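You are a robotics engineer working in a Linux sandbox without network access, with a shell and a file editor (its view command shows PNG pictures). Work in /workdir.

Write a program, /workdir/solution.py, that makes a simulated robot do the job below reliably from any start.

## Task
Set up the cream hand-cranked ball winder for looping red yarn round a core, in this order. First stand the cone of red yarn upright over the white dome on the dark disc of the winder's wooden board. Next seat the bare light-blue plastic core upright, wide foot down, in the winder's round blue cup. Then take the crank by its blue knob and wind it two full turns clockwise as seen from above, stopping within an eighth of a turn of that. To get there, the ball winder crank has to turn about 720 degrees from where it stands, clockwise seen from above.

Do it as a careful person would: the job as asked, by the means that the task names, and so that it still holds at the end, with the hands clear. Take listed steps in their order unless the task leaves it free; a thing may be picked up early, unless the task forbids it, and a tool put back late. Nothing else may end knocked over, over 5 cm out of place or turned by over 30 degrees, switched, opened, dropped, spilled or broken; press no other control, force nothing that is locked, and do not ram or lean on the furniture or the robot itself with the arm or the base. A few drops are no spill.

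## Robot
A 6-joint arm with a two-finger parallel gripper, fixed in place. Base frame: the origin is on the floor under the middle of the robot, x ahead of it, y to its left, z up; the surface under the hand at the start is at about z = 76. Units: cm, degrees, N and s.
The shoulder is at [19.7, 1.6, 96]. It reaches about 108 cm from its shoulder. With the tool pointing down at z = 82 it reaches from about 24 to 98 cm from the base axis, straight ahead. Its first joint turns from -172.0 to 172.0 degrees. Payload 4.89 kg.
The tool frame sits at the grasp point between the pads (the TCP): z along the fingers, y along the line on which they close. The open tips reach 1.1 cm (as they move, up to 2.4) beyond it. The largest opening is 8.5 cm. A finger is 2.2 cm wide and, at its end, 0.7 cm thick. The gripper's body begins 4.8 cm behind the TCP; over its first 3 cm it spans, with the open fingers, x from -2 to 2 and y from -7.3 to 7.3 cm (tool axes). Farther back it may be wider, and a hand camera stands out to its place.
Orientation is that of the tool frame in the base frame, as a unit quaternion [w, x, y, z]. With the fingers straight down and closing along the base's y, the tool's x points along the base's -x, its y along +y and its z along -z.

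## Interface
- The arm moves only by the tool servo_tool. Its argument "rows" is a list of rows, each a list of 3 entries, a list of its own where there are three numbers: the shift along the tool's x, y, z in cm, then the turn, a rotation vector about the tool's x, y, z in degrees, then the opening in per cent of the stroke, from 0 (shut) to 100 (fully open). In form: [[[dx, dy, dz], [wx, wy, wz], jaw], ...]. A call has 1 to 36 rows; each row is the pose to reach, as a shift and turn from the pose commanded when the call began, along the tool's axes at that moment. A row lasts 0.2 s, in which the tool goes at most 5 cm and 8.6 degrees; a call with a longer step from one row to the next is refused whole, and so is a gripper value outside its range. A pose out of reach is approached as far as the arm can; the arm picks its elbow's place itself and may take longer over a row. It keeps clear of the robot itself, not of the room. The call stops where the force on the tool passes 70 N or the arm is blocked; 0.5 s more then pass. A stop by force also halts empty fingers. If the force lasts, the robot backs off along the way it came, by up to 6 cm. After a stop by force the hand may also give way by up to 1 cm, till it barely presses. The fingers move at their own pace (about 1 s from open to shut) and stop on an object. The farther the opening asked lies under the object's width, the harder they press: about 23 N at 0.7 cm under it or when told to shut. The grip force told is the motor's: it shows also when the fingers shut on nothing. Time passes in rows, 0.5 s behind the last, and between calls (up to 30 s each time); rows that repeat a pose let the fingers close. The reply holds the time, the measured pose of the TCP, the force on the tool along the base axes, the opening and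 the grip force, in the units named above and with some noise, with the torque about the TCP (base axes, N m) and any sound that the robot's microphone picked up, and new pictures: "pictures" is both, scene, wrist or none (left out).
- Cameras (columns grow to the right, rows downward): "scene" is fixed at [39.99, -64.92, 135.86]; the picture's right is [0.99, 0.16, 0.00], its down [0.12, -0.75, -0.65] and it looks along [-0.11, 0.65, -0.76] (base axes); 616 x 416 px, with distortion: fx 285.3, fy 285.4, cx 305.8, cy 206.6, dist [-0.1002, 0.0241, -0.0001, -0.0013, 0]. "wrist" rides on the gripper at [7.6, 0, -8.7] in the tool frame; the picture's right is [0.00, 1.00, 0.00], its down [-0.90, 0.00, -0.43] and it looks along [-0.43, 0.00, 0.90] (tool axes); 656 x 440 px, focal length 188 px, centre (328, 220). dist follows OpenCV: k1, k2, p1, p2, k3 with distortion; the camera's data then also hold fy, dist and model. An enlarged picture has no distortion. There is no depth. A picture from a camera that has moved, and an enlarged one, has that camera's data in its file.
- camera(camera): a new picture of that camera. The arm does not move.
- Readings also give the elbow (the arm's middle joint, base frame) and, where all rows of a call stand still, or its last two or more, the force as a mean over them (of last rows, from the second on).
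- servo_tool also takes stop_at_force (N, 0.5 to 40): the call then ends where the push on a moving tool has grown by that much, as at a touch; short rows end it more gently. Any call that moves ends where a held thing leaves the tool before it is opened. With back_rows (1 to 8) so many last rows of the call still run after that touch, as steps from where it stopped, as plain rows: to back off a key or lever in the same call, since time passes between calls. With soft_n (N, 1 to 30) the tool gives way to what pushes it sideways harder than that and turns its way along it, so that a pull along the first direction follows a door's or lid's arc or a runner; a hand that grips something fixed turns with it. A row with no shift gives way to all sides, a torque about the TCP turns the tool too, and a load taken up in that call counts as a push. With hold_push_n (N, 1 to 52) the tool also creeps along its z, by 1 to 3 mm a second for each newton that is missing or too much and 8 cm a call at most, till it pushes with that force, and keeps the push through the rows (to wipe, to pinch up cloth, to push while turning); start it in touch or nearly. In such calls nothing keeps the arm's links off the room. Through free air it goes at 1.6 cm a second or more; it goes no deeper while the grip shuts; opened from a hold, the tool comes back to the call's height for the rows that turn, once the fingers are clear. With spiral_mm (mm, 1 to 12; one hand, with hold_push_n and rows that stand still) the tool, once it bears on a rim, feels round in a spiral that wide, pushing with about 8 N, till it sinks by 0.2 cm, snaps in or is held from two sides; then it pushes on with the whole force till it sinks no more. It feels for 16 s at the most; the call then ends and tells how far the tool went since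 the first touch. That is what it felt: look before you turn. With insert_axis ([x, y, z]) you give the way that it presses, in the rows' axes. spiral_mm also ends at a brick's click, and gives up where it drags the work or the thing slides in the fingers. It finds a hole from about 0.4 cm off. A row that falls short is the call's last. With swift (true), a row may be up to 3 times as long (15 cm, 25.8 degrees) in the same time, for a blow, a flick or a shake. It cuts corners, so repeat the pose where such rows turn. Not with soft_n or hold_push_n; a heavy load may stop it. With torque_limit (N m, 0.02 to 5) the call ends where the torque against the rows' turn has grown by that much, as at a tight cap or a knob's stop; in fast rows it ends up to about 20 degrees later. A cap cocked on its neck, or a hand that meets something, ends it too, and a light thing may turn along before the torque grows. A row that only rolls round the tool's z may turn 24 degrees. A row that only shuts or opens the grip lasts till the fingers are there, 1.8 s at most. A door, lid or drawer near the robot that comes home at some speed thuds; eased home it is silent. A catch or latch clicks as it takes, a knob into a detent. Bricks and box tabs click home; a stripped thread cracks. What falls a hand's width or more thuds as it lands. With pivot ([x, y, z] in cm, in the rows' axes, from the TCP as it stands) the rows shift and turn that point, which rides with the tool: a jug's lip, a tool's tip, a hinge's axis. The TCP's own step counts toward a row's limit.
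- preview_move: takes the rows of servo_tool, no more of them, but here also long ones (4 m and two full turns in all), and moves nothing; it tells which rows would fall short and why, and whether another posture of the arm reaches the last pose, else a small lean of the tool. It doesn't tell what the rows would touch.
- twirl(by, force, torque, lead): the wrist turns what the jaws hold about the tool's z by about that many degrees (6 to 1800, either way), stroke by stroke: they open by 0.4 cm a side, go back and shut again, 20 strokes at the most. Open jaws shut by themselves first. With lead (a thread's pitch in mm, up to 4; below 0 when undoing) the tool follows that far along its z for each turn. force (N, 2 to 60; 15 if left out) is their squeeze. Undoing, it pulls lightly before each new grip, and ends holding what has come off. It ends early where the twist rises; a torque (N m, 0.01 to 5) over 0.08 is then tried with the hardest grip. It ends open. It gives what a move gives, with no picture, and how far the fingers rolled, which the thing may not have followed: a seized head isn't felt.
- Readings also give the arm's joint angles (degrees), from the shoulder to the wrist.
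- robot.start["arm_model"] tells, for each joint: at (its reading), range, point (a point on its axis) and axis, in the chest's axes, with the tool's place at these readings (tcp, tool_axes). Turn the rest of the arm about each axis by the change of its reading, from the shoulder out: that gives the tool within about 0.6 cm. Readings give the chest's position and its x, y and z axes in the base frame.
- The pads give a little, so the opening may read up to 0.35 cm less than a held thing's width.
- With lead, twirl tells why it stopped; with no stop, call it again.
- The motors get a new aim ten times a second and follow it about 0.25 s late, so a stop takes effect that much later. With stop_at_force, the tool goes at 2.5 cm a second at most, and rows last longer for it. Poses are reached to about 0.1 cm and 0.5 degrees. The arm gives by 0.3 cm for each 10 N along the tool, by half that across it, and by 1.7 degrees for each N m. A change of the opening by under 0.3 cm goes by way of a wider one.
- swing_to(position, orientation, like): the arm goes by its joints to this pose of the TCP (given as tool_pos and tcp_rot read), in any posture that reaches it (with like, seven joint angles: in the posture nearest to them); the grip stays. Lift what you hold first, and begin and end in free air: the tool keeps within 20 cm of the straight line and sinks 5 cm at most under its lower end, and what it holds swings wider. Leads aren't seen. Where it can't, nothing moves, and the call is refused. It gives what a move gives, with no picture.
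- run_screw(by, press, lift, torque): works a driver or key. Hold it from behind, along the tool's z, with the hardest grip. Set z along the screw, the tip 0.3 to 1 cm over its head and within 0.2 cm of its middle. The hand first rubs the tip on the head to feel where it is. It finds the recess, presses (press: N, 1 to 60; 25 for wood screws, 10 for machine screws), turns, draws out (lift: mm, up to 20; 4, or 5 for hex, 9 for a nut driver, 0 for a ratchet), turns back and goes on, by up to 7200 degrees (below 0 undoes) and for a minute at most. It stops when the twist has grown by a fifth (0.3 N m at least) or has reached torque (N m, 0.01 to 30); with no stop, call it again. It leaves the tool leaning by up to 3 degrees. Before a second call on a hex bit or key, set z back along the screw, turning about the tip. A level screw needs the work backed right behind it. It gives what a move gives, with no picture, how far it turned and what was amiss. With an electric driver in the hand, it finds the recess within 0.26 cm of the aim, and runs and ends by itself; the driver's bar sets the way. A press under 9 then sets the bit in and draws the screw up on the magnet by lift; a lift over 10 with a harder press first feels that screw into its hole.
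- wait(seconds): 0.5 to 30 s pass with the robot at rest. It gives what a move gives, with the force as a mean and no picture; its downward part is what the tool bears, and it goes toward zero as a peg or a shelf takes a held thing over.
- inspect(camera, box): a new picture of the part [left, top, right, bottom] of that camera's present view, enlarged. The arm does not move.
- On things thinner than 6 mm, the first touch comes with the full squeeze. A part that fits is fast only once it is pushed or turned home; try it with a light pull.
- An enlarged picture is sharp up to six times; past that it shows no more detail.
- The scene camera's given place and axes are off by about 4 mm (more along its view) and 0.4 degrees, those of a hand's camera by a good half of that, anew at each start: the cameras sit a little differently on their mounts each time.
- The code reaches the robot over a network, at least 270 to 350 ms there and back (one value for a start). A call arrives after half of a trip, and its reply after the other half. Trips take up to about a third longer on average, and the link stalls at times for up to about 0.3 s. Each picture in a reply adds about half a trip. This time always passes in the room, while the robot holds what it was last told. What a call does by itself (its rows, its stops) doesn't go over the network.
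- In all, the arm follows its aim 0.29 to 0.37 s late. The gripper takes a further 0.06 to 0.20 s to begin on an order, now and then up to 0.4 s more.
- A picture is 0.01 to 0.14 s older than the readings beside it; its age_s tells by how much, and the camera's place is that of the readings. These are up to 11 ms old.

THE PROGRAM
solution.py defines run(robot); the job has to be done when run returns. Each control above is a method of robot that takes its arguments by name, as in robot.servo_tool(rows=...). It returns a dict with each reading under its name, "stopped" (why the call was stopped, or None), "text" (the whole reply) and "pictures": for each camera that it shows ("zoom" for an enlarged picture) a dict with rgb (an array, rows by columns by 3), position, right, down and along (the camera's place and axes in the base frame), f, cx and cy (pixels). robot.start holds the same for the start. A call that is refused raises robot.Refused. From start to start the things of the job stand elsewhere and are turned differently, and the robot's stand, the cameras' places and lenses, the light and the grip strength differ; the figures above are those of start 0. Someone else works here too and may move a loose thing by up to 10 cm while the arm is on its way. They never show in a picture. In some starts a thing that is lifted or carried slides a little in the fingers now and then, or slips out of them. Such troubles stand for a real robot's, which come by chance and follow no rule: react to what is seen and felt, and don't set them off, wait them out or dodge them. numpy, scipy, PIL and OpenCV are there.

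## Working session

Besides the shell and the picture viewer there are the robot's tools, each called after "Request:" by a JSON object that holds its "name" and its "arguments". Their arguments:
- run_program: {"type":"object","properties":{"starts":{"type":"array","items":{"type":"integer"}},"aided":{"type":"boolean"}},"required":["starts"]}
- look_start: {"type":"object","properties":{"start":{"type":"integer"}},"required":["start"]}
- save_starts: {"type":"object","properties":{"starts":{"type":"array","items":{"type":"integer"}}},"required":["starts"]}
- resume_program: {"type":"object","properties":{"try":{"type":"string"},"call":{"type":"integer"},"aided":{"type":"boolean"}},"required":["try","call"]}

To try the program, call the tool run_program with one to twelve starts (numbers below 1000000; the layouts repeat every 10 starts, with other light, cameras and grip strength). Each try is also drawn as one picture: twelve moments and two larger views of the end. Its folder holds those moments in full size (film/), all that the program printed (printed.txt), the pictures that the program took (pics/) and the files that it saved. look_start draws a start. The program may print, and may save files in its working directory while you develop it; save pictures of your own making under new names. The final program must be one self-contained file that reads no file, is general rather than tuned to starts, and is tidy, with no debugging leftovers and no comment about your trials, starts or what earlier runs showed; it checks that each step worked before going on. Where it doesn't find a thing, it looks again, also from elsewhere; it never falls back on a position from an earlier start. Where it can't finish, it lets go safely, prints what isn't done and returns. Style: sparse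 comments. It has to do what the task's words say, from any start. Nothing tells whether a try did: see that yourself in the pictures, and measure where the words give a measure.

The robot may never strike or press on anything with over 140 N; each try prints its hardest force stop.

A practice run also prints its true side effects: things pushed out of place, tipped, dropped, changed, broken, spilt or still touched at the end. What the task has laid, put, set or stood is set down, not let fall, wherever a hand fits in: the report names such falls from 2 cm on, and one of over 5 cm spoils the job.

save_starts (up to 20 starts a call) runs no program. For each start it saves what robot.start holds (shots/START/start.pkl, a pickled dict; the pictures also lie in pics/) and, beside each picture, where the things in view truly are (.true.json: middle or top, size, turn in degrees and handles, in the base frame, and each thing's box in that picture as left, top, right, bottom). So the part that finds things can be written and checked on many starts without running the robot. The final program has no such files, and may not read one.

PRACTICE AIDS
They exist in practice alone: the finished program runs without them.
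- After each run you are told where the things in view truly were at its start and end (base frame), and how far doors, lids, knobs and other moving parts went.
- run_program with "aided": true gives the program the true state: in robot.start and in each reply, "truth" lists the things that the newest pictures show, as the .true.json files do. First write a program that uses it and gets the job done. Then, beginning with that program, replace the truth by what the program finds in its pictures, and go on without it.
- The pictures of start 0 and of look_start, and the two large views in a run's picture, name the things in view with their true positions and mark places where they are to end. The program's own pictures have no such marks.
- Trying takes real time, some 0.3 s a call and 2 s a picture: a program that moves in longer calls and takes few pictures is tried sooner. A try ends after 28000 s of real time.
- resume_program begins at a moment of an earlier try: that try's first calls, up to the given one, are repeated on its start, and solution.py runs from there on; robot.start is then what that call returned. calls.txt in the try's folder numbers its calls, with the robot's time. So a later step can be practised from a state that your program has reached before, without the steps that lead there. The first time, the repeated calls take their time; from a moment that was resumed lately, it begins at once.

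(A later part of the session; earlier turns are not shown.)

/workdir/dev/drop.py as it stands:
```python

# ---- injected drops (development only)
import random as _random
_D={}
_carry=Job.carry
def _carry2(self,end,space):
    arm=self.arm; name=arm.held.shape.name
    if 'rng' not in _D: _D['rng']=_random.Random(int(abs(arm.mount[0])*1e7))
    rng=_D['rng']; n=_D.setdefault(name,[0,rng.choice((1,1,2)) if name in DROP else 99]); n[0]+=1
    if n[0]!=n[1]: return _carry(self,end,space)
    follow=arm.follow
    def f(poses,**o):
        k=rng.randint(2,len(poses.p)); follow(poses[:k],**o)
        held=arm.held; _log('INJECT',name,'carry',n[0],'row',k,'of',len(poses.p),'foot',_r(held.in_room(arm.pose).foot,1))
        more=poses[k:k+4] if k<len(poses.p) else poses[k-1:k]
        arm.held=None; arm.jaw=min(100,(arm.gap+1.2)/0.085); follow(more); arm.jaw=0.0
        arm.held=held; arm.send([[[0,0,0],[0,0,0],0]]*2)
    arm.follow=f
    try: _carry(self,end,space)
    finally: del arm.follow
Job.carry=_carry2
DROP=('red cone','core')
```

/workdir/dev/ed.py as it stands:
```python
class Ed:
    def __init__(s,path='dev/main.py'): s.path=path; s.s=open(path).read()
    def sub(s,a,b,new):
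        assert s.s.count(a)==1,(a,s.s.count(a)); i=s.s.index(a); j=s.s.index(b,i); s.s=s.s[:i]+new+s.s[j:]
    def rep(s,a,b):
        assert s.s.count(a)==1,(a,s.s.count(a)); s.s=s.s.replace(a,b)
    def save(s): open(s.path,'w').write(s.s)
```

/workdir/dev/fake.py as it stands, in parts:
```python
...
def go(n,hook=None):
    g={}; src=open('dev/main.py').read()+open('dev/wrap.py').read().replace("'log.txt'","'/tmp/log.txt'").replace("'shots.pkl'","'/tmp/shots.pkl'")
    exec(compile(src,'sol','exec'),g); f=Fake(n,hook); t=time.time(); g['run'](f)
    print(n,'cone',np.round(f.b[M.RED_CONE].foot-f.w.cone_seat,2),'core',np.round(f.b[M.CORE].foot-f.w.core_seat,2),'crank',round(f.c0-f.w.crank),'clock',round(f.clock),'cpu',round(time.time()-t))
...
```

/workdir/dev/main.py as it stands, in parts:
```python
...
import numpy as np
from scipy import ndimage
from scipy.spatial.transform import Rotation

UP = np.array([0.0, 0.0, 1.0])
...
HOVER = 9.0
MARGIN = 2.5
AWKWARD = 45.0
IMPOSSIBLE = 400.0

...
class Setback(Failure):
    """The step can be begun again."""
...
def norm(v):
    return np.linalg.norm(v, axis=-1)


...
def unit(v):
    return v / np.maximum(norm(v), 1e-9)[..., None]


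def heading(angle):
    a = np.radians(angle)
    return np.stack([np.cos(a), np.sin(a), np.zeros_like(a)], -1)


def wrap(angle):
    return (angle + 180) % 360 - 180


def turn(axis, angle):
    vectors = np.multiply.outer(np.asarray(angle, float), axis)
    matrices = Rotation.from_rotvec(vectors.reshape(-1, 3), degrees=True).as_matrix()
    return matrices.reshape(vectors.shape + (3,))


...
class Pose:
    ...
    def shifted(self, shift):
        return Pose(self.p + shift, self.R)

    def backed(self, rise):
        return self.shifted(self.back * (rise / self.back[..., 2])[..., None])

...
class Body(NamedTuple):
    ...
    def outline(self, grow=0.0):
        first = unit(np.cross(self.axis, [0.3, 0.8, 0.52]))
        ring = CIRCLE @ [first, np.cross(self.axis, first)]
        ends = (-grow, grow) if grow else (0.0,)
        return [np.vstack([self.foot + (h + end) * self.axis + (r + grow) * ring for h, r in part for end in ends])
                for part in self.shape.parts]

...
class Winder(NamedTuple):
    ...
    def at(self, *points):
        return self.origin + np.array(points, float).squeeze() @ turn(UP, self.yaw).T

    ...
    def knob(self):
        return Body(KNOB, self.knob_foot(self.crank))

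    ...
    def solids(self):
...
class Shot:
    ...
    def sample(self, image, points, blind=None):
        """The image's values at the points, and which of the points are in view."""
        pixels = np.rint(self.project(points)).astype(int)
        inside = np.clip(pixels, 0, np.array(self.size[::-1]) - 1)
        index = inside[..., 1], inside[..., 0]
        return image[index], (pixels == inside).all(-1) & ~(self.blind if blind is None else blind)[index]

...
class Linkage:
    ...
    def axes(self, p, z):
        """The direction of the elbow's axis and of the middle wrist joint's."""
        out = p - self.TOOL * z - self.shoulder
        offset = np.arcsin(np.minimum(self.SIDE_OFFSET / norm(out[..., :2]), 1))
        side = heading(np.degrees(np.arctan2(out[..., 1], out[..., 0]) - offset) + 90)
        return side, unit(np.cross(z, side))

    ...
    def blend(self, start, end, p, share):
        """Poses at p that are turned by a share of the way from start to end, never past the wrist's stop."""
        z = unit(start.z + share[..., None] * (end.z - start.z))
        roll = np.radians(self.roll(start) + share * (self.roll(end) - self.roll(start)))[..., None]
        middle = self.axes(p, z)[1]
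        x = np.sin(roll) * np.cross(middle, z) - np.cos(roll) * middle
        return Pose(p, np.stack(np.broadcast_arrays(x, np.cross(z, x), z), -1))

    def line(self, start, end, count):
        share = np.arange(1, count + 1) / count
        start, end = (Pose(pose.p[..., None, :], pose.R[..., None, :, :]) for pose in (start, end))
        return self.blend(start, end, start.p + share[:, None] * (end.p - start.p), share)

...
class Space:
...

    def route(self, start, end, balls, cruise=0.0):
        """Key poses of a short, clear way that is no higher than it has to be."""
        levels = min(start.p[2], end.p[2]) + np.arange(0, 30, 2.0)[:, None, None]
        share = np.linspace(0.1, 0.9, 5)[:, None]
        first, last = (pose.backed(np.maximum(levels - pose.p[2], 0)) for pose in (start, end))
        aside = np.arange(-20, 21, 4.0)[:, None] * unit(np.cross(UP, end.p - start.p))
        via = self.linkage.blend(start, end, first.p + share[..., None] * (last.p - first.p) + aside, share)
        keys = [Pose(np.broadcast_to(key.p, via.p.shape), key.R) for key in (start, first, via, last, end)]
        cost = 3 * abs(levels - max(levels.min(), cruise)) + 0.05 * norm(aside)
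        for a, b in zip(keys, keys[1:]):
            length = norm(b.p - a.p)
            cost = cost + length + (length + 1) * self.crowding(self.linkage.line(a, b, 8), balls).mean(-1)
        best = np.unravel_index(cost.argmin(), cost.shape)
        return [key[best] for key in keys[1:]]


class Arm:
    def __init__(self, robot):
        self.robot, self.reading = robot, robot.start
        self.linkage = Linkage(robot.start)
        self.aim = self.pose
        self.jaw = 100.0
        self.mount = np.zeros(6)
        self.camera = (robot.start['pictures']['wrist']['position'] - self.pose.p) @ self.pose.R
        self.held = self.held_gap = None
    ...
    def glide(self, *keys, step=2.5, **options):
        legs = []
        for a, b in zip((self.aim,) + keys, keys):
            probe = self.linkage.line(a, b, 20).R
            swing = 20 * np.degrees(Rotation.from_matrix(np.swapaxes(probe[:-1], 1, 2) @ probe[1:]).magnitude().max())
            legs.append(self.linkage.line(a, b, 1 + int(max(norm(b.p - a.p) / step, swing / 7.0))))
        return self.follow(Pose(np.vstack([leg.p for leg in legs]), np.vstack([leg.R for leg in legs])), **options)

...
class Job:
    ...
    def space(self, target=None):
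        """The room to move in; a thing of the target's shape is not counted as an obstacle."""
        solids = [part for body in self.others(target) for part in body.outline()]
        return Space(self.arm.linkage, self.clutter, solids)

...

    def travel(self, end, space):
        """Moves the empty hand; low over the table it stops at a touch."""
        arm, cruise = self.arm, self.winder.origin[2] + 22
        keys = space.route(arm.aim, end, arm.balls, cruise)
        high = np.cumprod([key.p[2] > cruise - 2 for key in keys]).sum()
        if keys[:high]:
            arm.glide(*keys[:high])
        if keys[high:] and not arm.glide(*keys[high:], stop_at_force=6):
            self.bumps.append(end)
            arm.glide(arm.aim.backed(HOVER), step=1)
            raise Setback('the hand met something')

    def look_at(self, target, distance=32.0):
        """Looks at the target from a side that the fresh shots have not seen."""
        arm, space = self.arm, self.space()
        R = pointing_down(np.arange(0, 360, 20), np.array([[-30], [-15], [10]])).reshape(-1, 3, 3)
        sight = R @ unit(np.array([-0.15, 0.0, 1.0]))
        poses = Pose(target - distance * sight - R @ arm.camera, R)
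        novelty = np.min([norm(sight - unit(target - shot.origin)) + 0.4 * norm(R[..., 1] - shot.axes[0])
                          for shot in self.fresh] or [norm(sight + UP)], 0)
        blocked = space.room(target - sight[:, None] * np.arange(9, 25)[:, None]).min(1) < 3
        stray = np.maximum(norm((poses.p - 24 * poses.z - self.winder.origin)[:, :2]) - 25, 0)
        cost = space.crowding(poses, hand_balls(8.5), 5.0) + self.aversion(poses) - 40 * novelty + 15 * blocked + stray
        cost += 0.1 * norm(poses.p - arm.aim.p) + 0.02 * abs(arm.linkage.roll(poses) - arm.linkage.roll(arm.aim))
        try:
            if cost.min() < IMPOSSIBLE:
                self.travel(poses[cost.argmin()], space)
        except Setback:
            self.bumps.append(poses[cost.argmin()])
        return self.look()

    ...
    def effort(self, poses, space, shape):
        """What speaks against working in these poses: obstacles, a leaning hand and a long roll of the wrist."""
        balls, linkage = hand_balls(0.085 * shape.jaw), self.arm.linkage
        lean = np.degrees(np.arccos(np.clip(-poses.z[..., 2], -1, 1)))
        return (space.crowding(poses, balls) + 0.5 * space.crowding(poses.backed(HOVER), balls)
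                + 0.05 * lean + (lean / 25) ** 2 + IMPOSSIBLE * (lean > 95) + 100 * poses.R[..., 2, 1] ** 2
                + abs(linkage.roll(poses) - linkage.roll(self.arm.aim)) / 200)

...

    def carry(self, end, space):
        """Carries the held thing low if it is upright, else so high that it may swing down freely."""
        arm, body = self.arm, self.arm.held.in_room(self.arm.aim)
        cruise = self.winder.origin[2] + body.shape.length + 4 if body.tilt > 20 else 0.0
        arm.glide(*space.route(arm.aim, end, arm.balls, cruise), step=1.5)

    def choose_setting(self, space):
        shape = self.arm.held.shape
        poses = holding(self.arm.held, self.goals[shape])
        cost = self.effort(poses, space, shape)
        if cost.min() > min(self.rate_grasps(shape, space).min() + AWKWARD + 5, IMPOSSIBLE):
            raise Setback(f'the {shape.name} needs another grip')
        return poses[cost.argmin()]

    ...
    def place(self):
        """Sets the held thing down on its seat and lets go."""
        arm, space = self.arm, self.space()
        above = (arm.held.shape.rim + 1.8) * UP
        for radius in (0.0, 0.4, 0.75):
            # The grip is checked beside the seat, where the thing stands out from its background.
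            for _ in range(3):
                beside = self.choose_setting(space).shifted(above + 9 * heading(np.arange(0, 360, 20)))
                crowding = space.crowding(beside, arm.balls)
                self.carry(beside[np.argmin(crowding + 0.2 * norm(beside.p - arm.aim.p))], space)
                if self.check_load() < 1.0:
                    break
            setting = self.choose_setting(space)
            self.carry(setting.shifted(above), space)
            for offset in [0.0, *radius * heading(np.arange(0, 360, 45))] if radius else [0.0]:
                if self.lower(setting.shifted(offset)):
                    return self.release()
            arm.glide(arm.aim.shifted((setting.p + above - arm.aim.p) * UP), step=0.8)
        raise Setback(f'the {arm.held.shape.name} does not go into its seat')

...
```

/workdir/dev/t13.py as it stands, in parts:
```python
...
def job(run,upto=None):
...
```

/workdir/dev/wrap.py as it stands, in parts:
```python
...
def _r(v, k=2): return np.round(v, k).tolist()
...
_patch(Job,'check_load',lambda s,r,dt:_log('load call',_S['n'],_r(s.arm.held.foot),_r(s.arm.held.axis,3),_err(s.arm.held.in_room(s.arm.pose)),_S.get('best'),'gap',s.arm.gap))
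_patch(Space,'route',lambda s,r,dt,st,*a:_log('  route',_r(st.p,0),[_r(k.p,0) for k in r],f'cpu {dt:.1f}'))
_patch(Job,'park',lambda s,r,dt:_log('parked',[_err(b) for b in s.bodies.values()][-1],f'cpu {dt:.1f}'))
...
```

View /workdir/runs/016_start27/film.png

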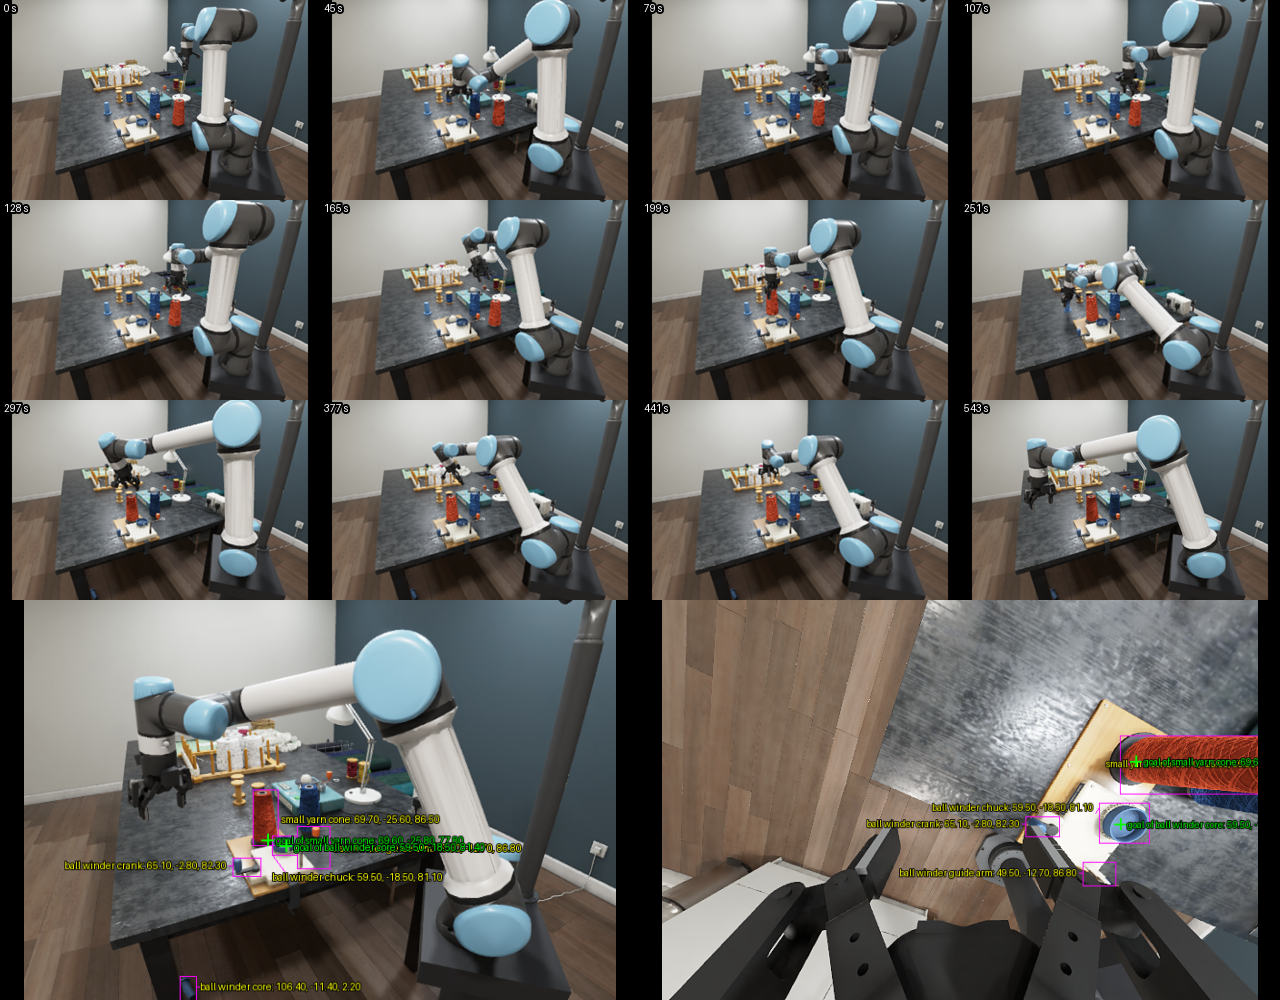

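```bash
cd /workdir; cat > /tmp/e.py <<'E'
import sys; sys.path.insert(0,'dev')
from ed import Ed
e=Ed()
e.rep("def route(self, start, end, balls, cruise=0.0):","def route(self, start, end, balls, cruise, margin=MARGIN):")
e.rep("levels = min(start.p[2], end.p[2]) + np.arange(0, 30, 2.0)[:, None, None]","levels = max(start.p[2], end.p[2]) + np.arange(-12, 24, 2.0)[:, None, None]")
e.rep("cost = 3 * abs(levels - max(levels.min(), cruise)) + 0.05 * norm(aside)","cost = 3 * abs(levels - cruise) + 0.05 * norm(aside)")
e.rep("self.crowding(self.linkage.line(a, b, 8), balls).mean(-1)","self.crowding(self.linkage.line(a, b, 8), balls, margin).mean(-1)")
e.rep('"""Key poses of a short, clear way that is no higher than it has to be."""','"""Key poses of a short, clear way that keeps near the cruising height."""')
e.sub("    def carry(self, end, space):","    def choose_setting",'''    def carry(self, end, space, margin=MARGIN):
        """Carries the held thing low, but so high that it may hang down freely."""
        arm = self.arm
        cruise = self.winder.origin[2] + norm(arm.held.foot) + MARGIN
        arm.glide(*space.route(arm.aim, end, arm.balls, cruise, margin), step=1.5)

    def approach(self, over, space):
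        """Carries the held thing to a low spot from which it is a short hop to the pose over its seat."""
        arm = self.arm
        around = over.shifted(np.multiply.outer((9, 12, 15), heading(np.arange(0, 360, 20))))
        beside = around.shifted(-np.arange(8)[:, None, None, None] * UP)
        hop = space.crowding(arm.linkage.line(around, over, 6), arm.balls, HOP_MARGIN).mean(-1)
        cost = space.crowding(beside, arm.balls) + hop + 0.2 * norm(beside.p - arm.aim.p)
        cost += 0.5 * norm(around.p - over.p) + beside.p[..., 2]
        self.carry(beside[np.unravel_index(cost.argmin(), cost.shape)], space)

''')
e.rep("""                beside = self.choose_setting(space).shifted(above + 9 * heading(np.arange(0, 360, 20)))
                crowding = space.crowding(beside, arm.balls)
                self.carry(beside[np.argmin(crowding + 0.2 * norm(beside.p - arm.aim.p))], space)
""","""                self.approach(self.choose_setting(space).shifted(above), space)
""")
e.rep("self.carry(setting.shifted(above), space)","self.carry(setting.shifted(above), space, HOP_MARGIN)")
e.rep("MARGIN = 2.5\n","MARGIN = 2.5\nHOP_MARGIN = 1.5\n")
e.rep("+ 0.05 * lean + (lean / 25) ** 2 + IMPOSSIBLE * (lean > 95) + 100 * poses.R[..., 2, 1] ** 2",
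      "+ 0.05 * lean + (lean / 25) ** 2 + (np.maximum(lean - 55, 0) / 3) ** 2 + 100 * poses.R[..., 2, 1] ** 2")
e.save()
E
python /tmp/e.py; sed -i 's/def _carry2(self,end,space):/def _carry2(self,end,space,*a):/; s/_carry(self,end,space)/_carry(self,end,space,*a)/g' dev/drop.py; sed -n 70,100p dev/fake.py; cat dev/t14.py
```

```text
def go(n,hook=None):
    g={}; src=open('dev/main.py').read()+open('dev/wrap.py').read().replace("'log.txt'","'/tmp/log.txt'").replace("'shots.pkl'","'/tmp/shots.pkl'")
    exec(compile(src,'sol','exec'),g); f=Fake(n,hook); t=time.time(); g['run'](f)
    print(n,'cone',np.round(f.b[M.RED_CONE].foot-f.w.cone_seat,2),'core',np.round(f.b[M.CORE].foot-f.w.core_seat,2),'crank',round(f.c0-f.w.crank),'clock',round(f.clock),'cpu',round(time.time()-t))
if __name__=='__main__':
    for n in sys.argv[1:]: go(int(n))
import sys; sys.path.insert(0,'dev')
from fake import *
def mk(shape,uv,az,extra=None):
    st={'done':False}
    def hook(s):
        if not st['done'] and s.held and s.held.shape==shape and s.pose.p[2]>(93 if shape.length>12 else 88):
            st['done']=True; s.b[shape]=lying(shape,s.w.at((*uv,0))[:2],s.w.yaw+az)
            if extra: extra(s)
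            return True
    return hook
n=int(sys.argv[1])
def knock(s): s.b[M.BLUE_CONE]=lying(M.BLUE_CONE,s.w.at((12,-22,0))[:2],s.w.yaw-30)
go(n,mk(M.RED_CONE,(30,5),float(sys.argv[2]),knock if len(sys.argv)>3 else None))
```

```bash
cd /workdir; cat > /tmp/e.py <<'E'
import sys; sys.path.insert(0,'dev')
from ed import Ed
e=Ed()
e.rep("cruise = self.winder.origin[2] + norm(arm.held.foot) + MARGIN","cruise = max(self.winder.origin[2] + norm(arm.held.foot) + MARGIN, end.p[2])")
e.save()
E
python /tmp/e.py; cat > dev/t17.py <<'E'
import sys; sys.path.insert(0,'dev')
from fake import *
from scipy.spatial import ConvexHull
def run(n):
    tr={}
    def hook(s):
        if s.held: tr.setdefault(s.held.shape.name,[]).append(((s.b[s.held.shape].foot-s.w.origin)@M.turn(M.UP,s.w.yaw)))
        tr['f']=s
    go(n,hook); s=tr.pop('f')
    im=np.full((520,640,3),255,np.uint8); P=lambda q:np.rint(np.stack([(q[...,0]+20)*9,(25-q[...,1])*9],-1)).astype(np.int32)
    L=lambda p:(p-s.w.origin)@M.turn(M.UP,s.w.yaw)
    for so in s.w.solids()+s.b[M.BLUE_CONE].outline()+s.b[M.RED_CONE].outline()+s.w.knob.outline(): cv2.polylines(im,[cv2.convexHull(P(L(so)))],True,(90,90,90))
    for k,t in tr.items():
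        t=np.array(t); last=None
        for q in t:
            cv2.circle(im,tuple(P(q).tolist()),2,(0,0,255) if 'cone' in k else (255,0,0),-1)
            if last is None or M.norm(q-last)>3.5: cv2.putText(im,f'{q[2]:.1f}',tuple((P(q)+3).tolist()),0,.5,(0,0,0)); last=q
    cv2.imwrite(f'/tmp/p{n}.png',im)
for n in sys.argv[1:]: run(int(n))
E
(python dev/t17.py 0 1 4 > /tmp/o1 2>&1 &  python dev/t17.py 5 7 8 > /tmp/o2 2>&1; wait); cat /tmp/o1 /tmp/o2; python -c "
import cv2,numpy as np
cv2.imwrite('/tmp/a.png',np.vstack([np.hstack([cv2.imread(f'/tmp/p{n}.png') for n in r]) for r in ((0,1,4),(5,7,8))]))"
```

```text
Done: the crank has turned 720 degrees.
0 cone [ 0.06  0.01 -0.07] core [-0.02 -0.01 -0.09] crank 720 clock 190 cpu 30
Done: the crank has turned 720 degrees.
1 cone [-0.05 -0.01 -0.05] core [ 0.02  0.02 -0.15] crank 720 clock 193 cpu 28
Done: the crank has turned 720 degrees.
4 cone [ 0.06  0.01 -0.07] core [-0.05 -0.01 -0.13] crank 720 clock 177 cpu 31
Done: the crank has turned 720 degrees.
5 cone [ 0.07 -0.   -0.11] core [-0.02  0.02 -0.07] crank 720 clock 189 cpu 31
Done: the crank has turned 720 degrees.
7 cone [ 0.01 -0.04 -0.07] core [-0.04 -0.02 -0.01] crank 720 clock 185 cpu 28
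Done: the crank has turned 720 degrees.
8 cone [ 0.06 -0.02 -0.1 ] core [-0.04 -0.02 -0.04] crank 720 clock 193 cpu 32
```

View /tmp/a.png

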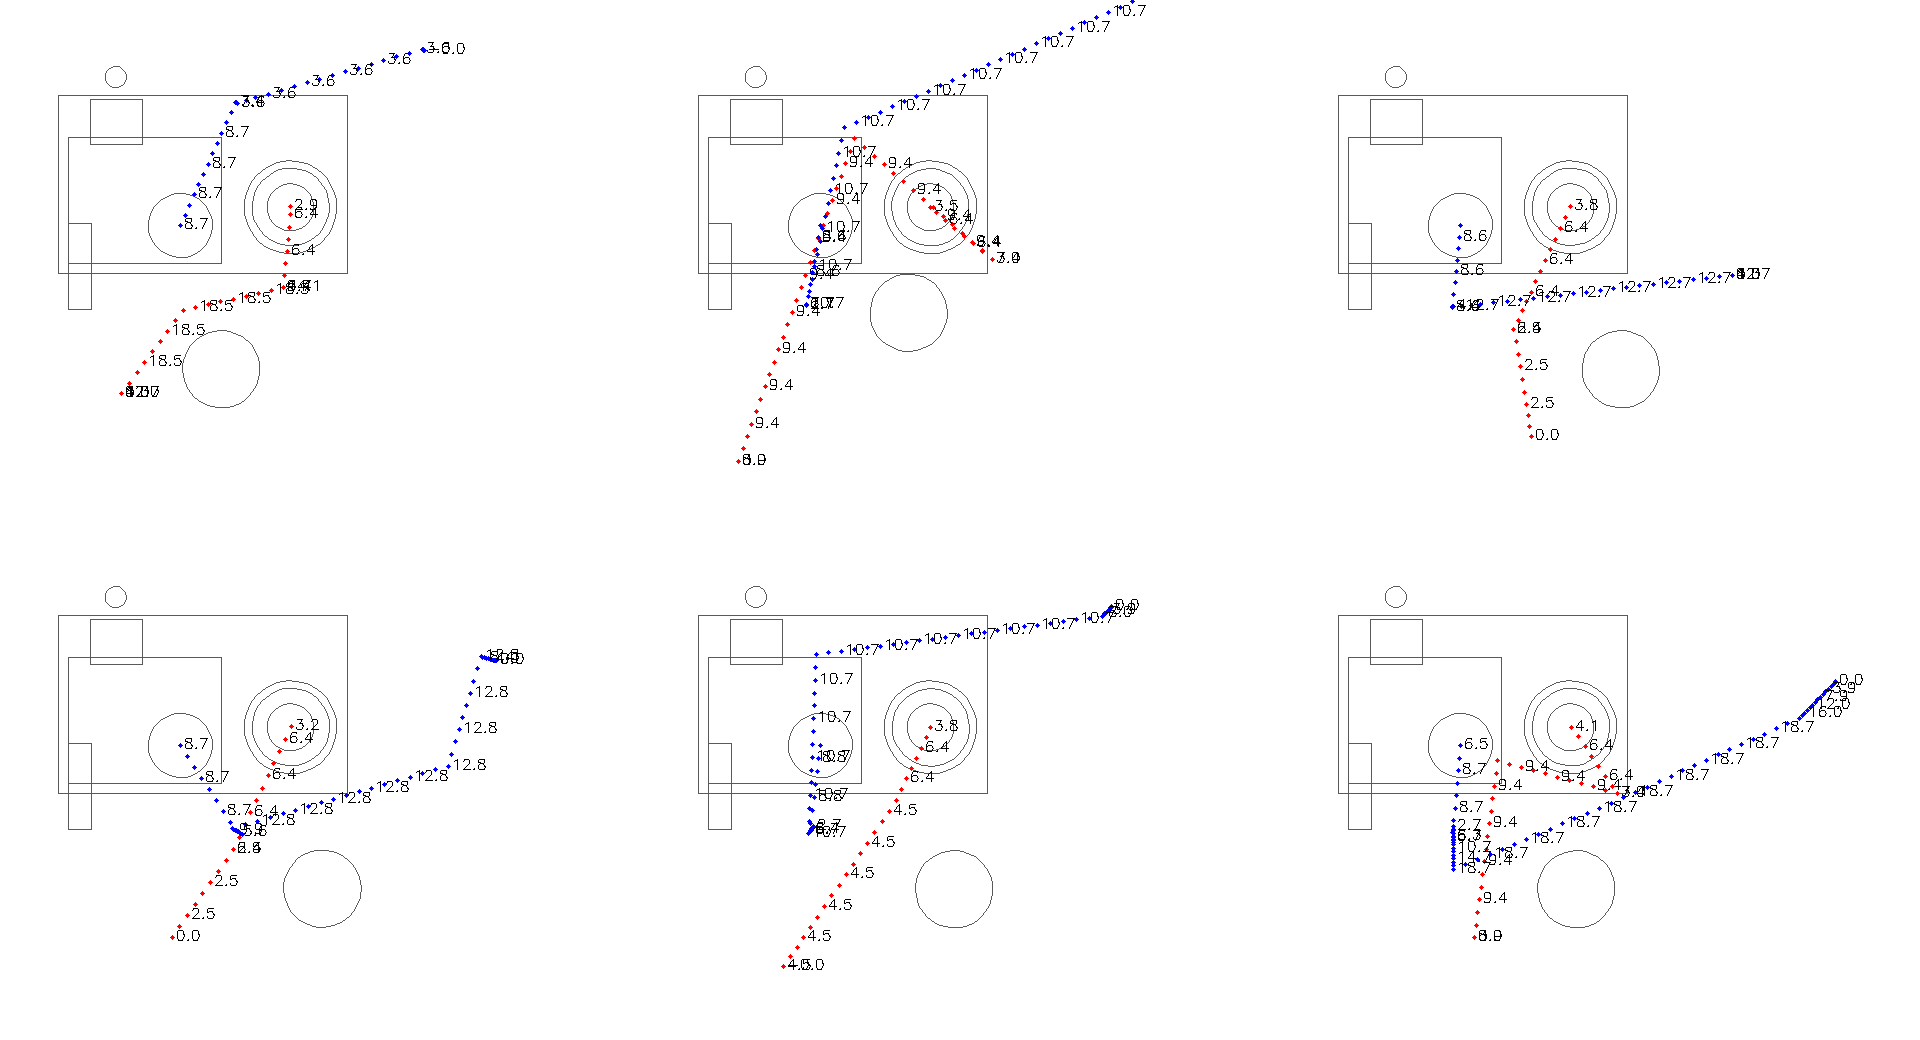

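```bash
cd /workdir; cat > /tmp/e.py <<'E'
import sys; sys.path.insert(0,'dev')
from ed import Ed
e=Ed()
e.rep("from scipy import ndimage\n","from scipy import ndimage, sparse\nfrom scipy.sparse.csgraph import dijkstra\nfrom scipy.spatial import KDTree\n")
e.rep("HOP_MARGIN = 1.5\n","")
e.rep("self.carry(setting.shifted(above), space, HOP_MARGIN)","self.carry(setting.shifted(above), space)")
e.sub("    def route(self, start, end, balls, cruise, margin=MARGIN):","class Arm:",'''    def route(self, start, end, balls, cruise):
        """A short, clear way near the cruising height, searched in a lattice of poses about the straight line."""
        line = end.p - start.p
        rise = -round(line[2])
        share = np.linspace(0, 1, 25)[:, None, None]
        aside = np.arange(-20, 21, 2)[:, None, None] * unit(np.cross(UP, line + 1e-3))
        levels = end.p[2] + np.arange(min(rise, 0), max(rise, 0) + 20)
        p = (start.p + share[..., None] * line) * (1, 1, 0) + aside + levels[:, None] * UP
        poses = self.linkage.blend(start, end, p, share)
        toll = (1 + 0.4 * abs(levels - cruise) + self.crowding(poses, balls)).ravel()
        marks = np.concatenate([p, 8 * poses.R[..., 0], 15 * poses.z], -1).reshape(-1, 9)
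        cells = np.argwhere(np.ones(p.shape[:3]))
        a, b = KDTree(cells).query_pairs(1.8, output_type='ndarray').T
        graph = sparse.coo_matrix(((norm(marks[a] - marks[b]) + 0.01) * (toll[a] + toll[b]), (a, b)), 2 * toll.shape)
        first, last = np.ravel_multi_index(((0, 24), (10, 10), (max(rise, 0), max(-rise, 0))), p.shape[:3])
        onward = dijkstra(graph, directed=False, indices=last, return_predecessors=True)[1]
        way = [first]
        while way[-1] != last:
            way.append(onward[way[-1]])
        steps = np.c_[marks[way, :3], share.ravel()[cells[way, 0]]]
        steps[1:-1] = ndimage.gaussian_filter1d(steps, 1.0, axis=0, mode='nearest')[1:-1]
        return self.linkage.blend(start, end, steps[1:, :3], steps[1:, 3])


''')
e.sub("    def travel(self, end, space):","    def look_at(",'''    def travel(self, end, space):
        """Moves the empty hand; low over the table it stops at a touch."""
        arm, safe = self.arm, self.winder.origin[2] + 20
        way = space.route(arm.aim, end, arm.balls, max(safe + 2, min(arm.aim.p[2], end.p[2])))
        low = np.flatnonzero(np.diff(way.p[:, 2], prepend=arm.aim.p[2] - 0.6).clip(max=0) < 0)
        split = len(way.p)
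        arm.glide(*way[:split])
        if not arm.glide(*way[split:], stop_at_force=6):
            self.bumps.append(end)
            arm.glide(arm.aim.backed(HOVER), step=1)
            raise Setback('the hand met something')

''')
e.save()
E
echo skip
```

```text
skip
```

```bash
cd /workdir; cat > /tmp/e.py <<'E'
import sys; sys.path.insert(0,'dev')
from ed import Ed
e=Ed()
e.rep("from scipy import ndimage\n","from scipy import ndimage, sparse\nfrom scipy.sparse.csgraph import dijkstra\nfrom scipy.spatial import KDTree\n")
e.rep("HOP_MARGIN = 1.5\n","")
e.rep("self.carry(setting.shifted(above), space, HOP_MARGIN)","self.carry(setting.shifted(above), space)")
e.sub("    def route(self, start, end, balls, cruise, margin=MARGIN):","class Arm:",'''    def route(self, start, end, balls, cruise):
        """A short, clear way near the cruising height, searched in a lattice of poses about the straight line."""
        line = end.p - start.p
        drop = -round(line[2])
        shares, offsets, rises = np.linspace(0, 1, 25), np.arange(-20, 21, 2), np.arange(min(drop, 0), max(drop, 0) + 20)
        share, offset, rise = (grid.reshape(-1, 1) for grid in np.meshgrid(shares, offsets, rises, indexing='ij'))
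        p = end.p - (1 - share) * line * (1, 1, 0) + offset * unit(np.cross(UP, line + 1e-3)) + rise * UP
        poses = self.linkage.blend(start, end, p, share[:, 0])
        toll = 1 + 0.4 * abs(p[:, 2] - cruise) + self.crowding(poses, balls)
        marks = np.c_[p, 8 * poses.R[..., 0], 15 * poses.z]
        cells = KDTree(np.c_[24 * share, offset / 2, rise])
        a, b = cells.query_pairs(1.8, output_type='ndarray').T
        graph = sparse.coo_matrix(((norm(marks[a] - marks[b]) + 0.01) * (toll[a] + toll[b]), (a, b)), 2 * toll.shape)
        first, last = cells.query([(0, 0, drop), (24, 0, 0)])[1]
        onward = dijkstra(graph, directed=False, indices=last, return_predecessors=True)[1]
        way = [first]
        while way[-1] != last:
            way.append(onward[way[-1]])
        arc = np.append(0, np.cumsum(norm(np.diff(marks[way], axis=0)) + 0.01))
        stops = np.linspace(0, arc[-1], 2 + int(arc[-1] / 2.45))[1:]
        keys = np.column_stack([np.interp(stops, arc, column) for column in np.c_[p, share][way].T])
        return self.linkage.blend(start, end, keys[:, :3], keys[:, 3])


''')
e.sub("    def travel(self, end, space):","    def look_at(",'''    def travel(self, end, space):
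        """Moves the empty hand; low over the table it stops at a touch."""
        arm, safe = self.arm, self.winder.origin[2] + 20
        way = space.route(arm.aim, end, arm.balls, max(safe + 2, min(arm.aim.p[2], end.p[2])))
        high = 1 + np.flatnonzero(way.p[:, 2] > safe).max(initial=-1)
        if high:
            arm.glide(*way[:high])
        if high < len(way.p) and not arm.glide(*way[high:], stop_at_force=6):
            self.bumps.append(end)
            arm.glide(arm.aim.backed(HOVER), step=1)
            raise Setback('the hand met something')

''')
e.sub("    def carry(self, end, space, margin=MARGIN):","    def choose_setting",'''    def low_route(self, end, space):
        """A way that keeps the held thing low, but so high that it may hang down freely."""
        arm = self.arm
        return space.route(arm.aim, end, arm.balls, self.winder.origin[2] + norm(arm.held.foot) + MARGIN)

    def carry(self, end, space):
        self.arm.glide(*self.low_route(end, space), step=1.5)

    def approach(self, over, space):
        """Carries the held thing to a low, free spot on the way to the pose over its seat."""
        ring = np.multiply.outer((9, 10.5, 12), heading(np.arange(0, 360, 10)))
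        beside = over.shifted(ring - np.arange(8)[:, None, None, None] * UP)
        detour = norm(beside.p[..., None, :] - self.low_route(over, space).p).min(-1)
        cost = space.crowding(beside, self.arm.balls) + 2 * detour + 0.7 * beside.p[..., 2]
        self.carry(beside[np.unravel_index(cost.argmin(), cost.shape)], space)

''')
e.save()
E
python /tmp/e.py; python - <<'E'
s=open('/workdir/dev/wrap.py').read()
s=s.replace("[_r(k.p,0) for k in r]","_r(r.p[::-max(1,len(r.p)//4)][::-1],0),'top',_r(r.p[:,2].max(),1)")
open('/workdir/dev/wrap.py','w').write(s)
E
(python dev/t17.py 0 1 4 > /tmp/o1 2>&1 &  python dev/t17.py 5 7 8 > /tmp/o2 2>&1; wait); cat /tmp/o1 /tmp/o2; grep route /tmp/log.txt | tail -8; python -c "
import cv2,numpy as np
cv2.imwrite('/tmp/a.png',np.vstack([np.hstack([cv2.imread(f'/tmp/p{n}.png') for n in r]) for r in ((0,1,4),(5,7,8))]))"
```

```text
Done: the crank has turned 720 degrees.
0 cone [ 0.06  0.01 -0.08] core [-0.02  0.01 -0.09] crank 720 clock 197 cpu 41
Done: the crank has turned 720 degrees.
1 cone [-0.05 -0.01 -0.04] core [ 0.02  0.02 -0.14] crank 720 clock 192 cpu 39
Done: the crank has turned 720 degrees.
4 cone [ 0.06  0.01 -0.08] core [-0.05 -0.01 -0.13] crank 720 clock 182 cpu 33
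Done: the crank has turned 720 degrees.
5 cone [ 0.07 -0.01 -0.11] core [-0.02  0.02 -0.02] crank 720 clock 194 cpu 41
Done: the crank has turned 720 degrees.
7 cone [ 0.01 -0.02 -0.3 ] core [-0.04 -0.01 -0.28] crank 720 clock 191 cpu 39
Done: the crank has turned 720 degrees.
8 cone [ 0.06 -0.01 -0.09] core [-0.04 -0.02 -0.04] crank 720 clock 196 cpu 34
  route [66.0, -13.0, 107.0] [[67.0, -15.0, 107.0], [68.0, -18.0, 107.0], [69.0, -22.0, 107.0], [70.0, -25.0, 107.0], [71.0, -28.0, 109.0]] top 109.4 cpu 0.1
  route [71.0, -28.0, 109.0] [[70.0, -25.0, 102.0], [69.0, -17.0, 98.0], [67.0, -8.0, 98.0], [66.0, -2.0, 94.0]] top 106.7 cpu 0.1
  route [58.0, -5.0, 94.0] [[58.0, -5.0, 98.0], [58.0, -5.0, 98.0], [58.0, -5.0, 98.0], [58.0, -5.0, 94.0]] top 98.0 cpu 0.1
  route [68.0, -5.0, 94.0] [[68.0, -5.0, 98.0], [68.0, -5.0, 98.0], [68.0, -5.0, 98.0], [68.0, -5.0, 94.0]] top 98.0 cpu 0.1
  route [58.0, -5.0, 94.0] [[58.0, -5.0, 98.0], [58.0, -5.0, 98.0], [58.0, -5.0, 98.0], [58.0, -5.0, 94.0]] top 98.0 cpu 0.1
  route [66.0, -2.0, 94.0] [[67.0, -3.0, 96.0], [69.0, -8.0, 98.0], [72.0, -13.0, 98.0], [74.0, -17.0, 101.0], [74.0, -18.0, 108.0]] top 107.8 cpu 0.1
  route [74.0, -18.0, 108.0] [[72.0, -21.0, 108.0], [70.0, -24.0, 108.0], [69.0, -27.0, 108.0], [67.0, -30.0, 108.0], [65.0, -33.0, 108.0]] top 107.8 cpu 0.1
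  route [65.0, -33.0, 108.0] [[62.0, -29.0, 107.0], [58.0, -24.0, 107.0], [55.0, -20.0, 107.0], [51.0, -15.0, 107.0]] top 107.4 cpu 0.1
```

View /tmp/a.png

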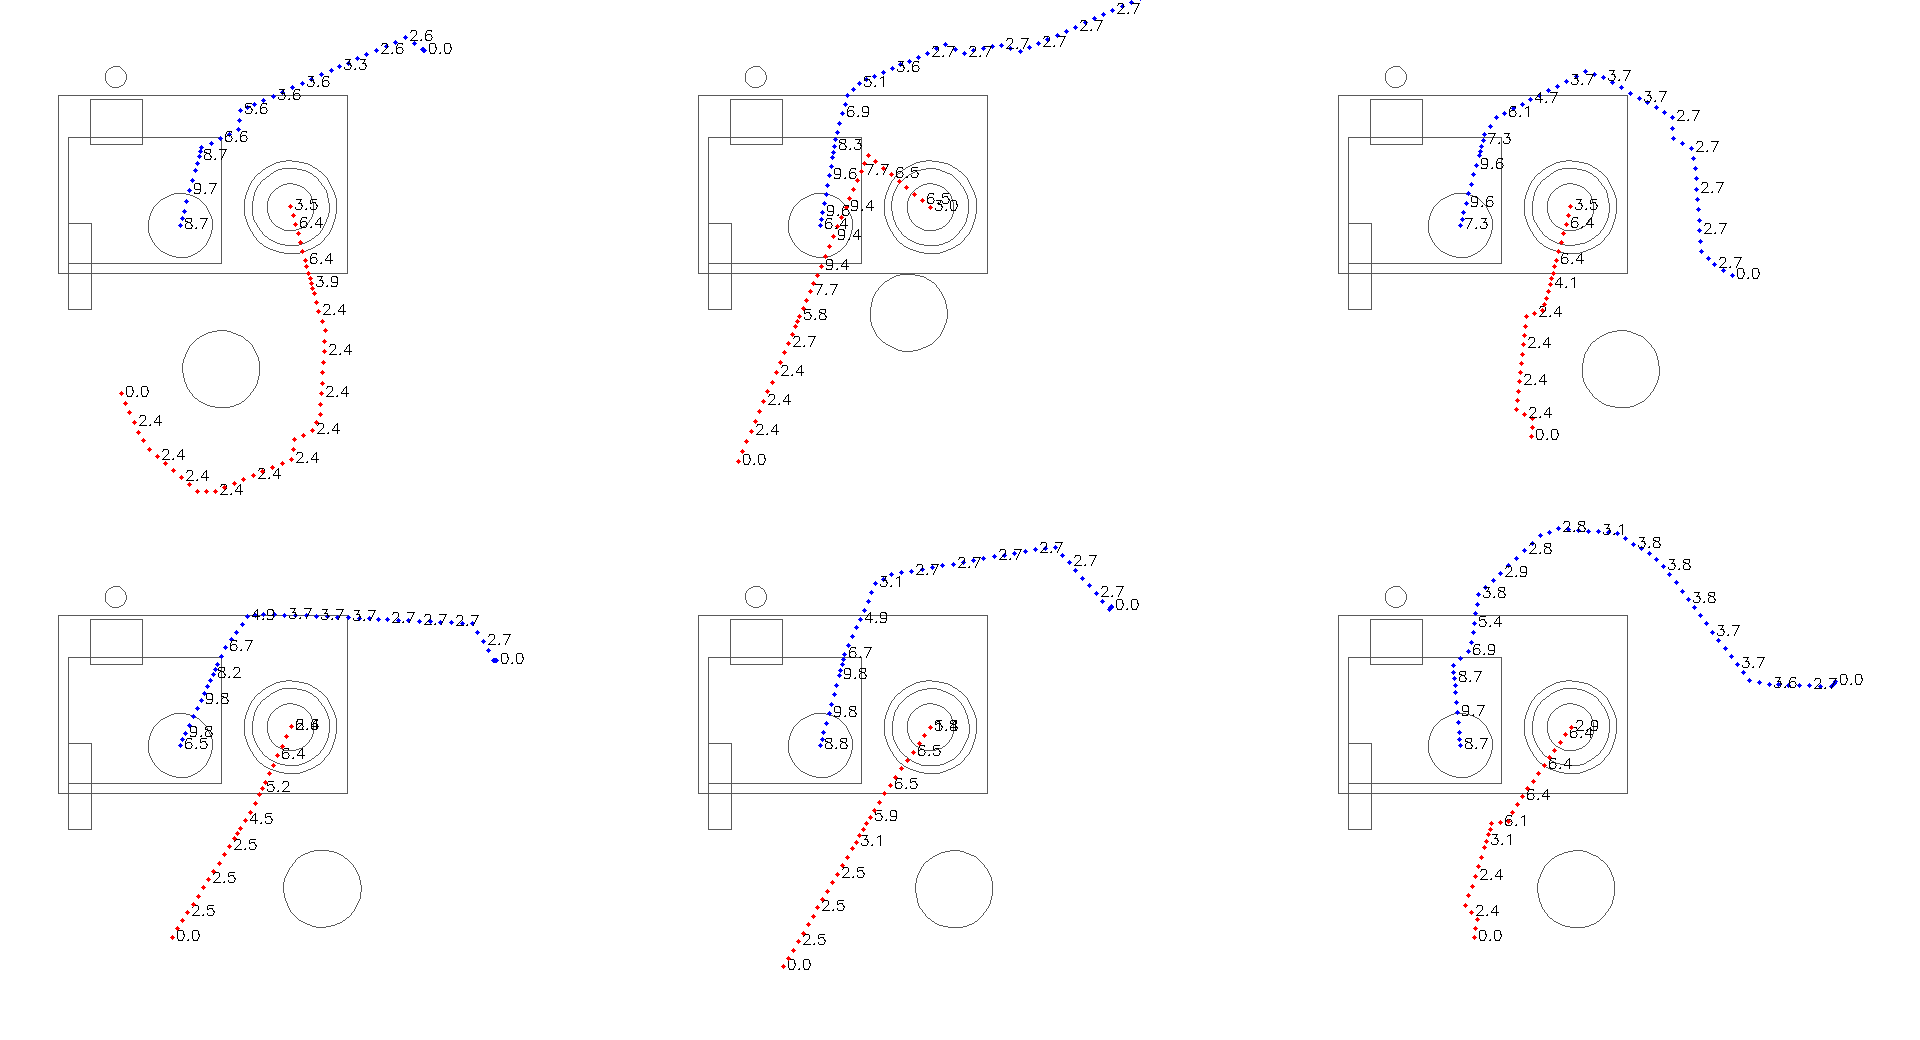

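```bash
cd /workdir; python - <<'E'
import sys; sys.path.insert(0,'dev')
from t13 import *
ims=[]
for run in ('016_start27','016_start21','016_start24'):
    j=job(run); W=j.winder
    u,v=np.meshgrid(np.arange(-30,70,.2),np.arange(-60,60,.2),indexing='ij')
    P=W.at(*np.c_[u.ravel(),v.ravel(),0*u.ravel()])
    st=[]
    for s in j.views[1:]:
        if s.origin[2]<103: continue
        val,seen=s.sample(s.raw,P); seen&=((P-s.origin)@s.axes[2]>5)
        st.append(np.where(seen[:,None],val,np.nan).astype(np.float32))
    im=np.nan_to_num(np.nanmedian(st[:14],0)).astype(np.uint8).reshape(*u.shape,3)[:,:,::-1].copy()
    for a in range(-60,61,10): cv2.line(im,((a+60)*5,0),((a+60)*5,500),(0,255,255) if a else (0,0,255),1); cv2.putText(im,str(a),((a+60)*5+2,12),0,.4,(0,255,0))
    for a in range(-30,71,10): cv2.line(im,(0,(a+30)*5),(600,(a+30)*5),(0,255,255) if a else (0,0,255),1)
    ims.append(im)
cv2.imwrite('/tmp/a.png',np.hstack(ims))
E
```

```text
(no output)
```

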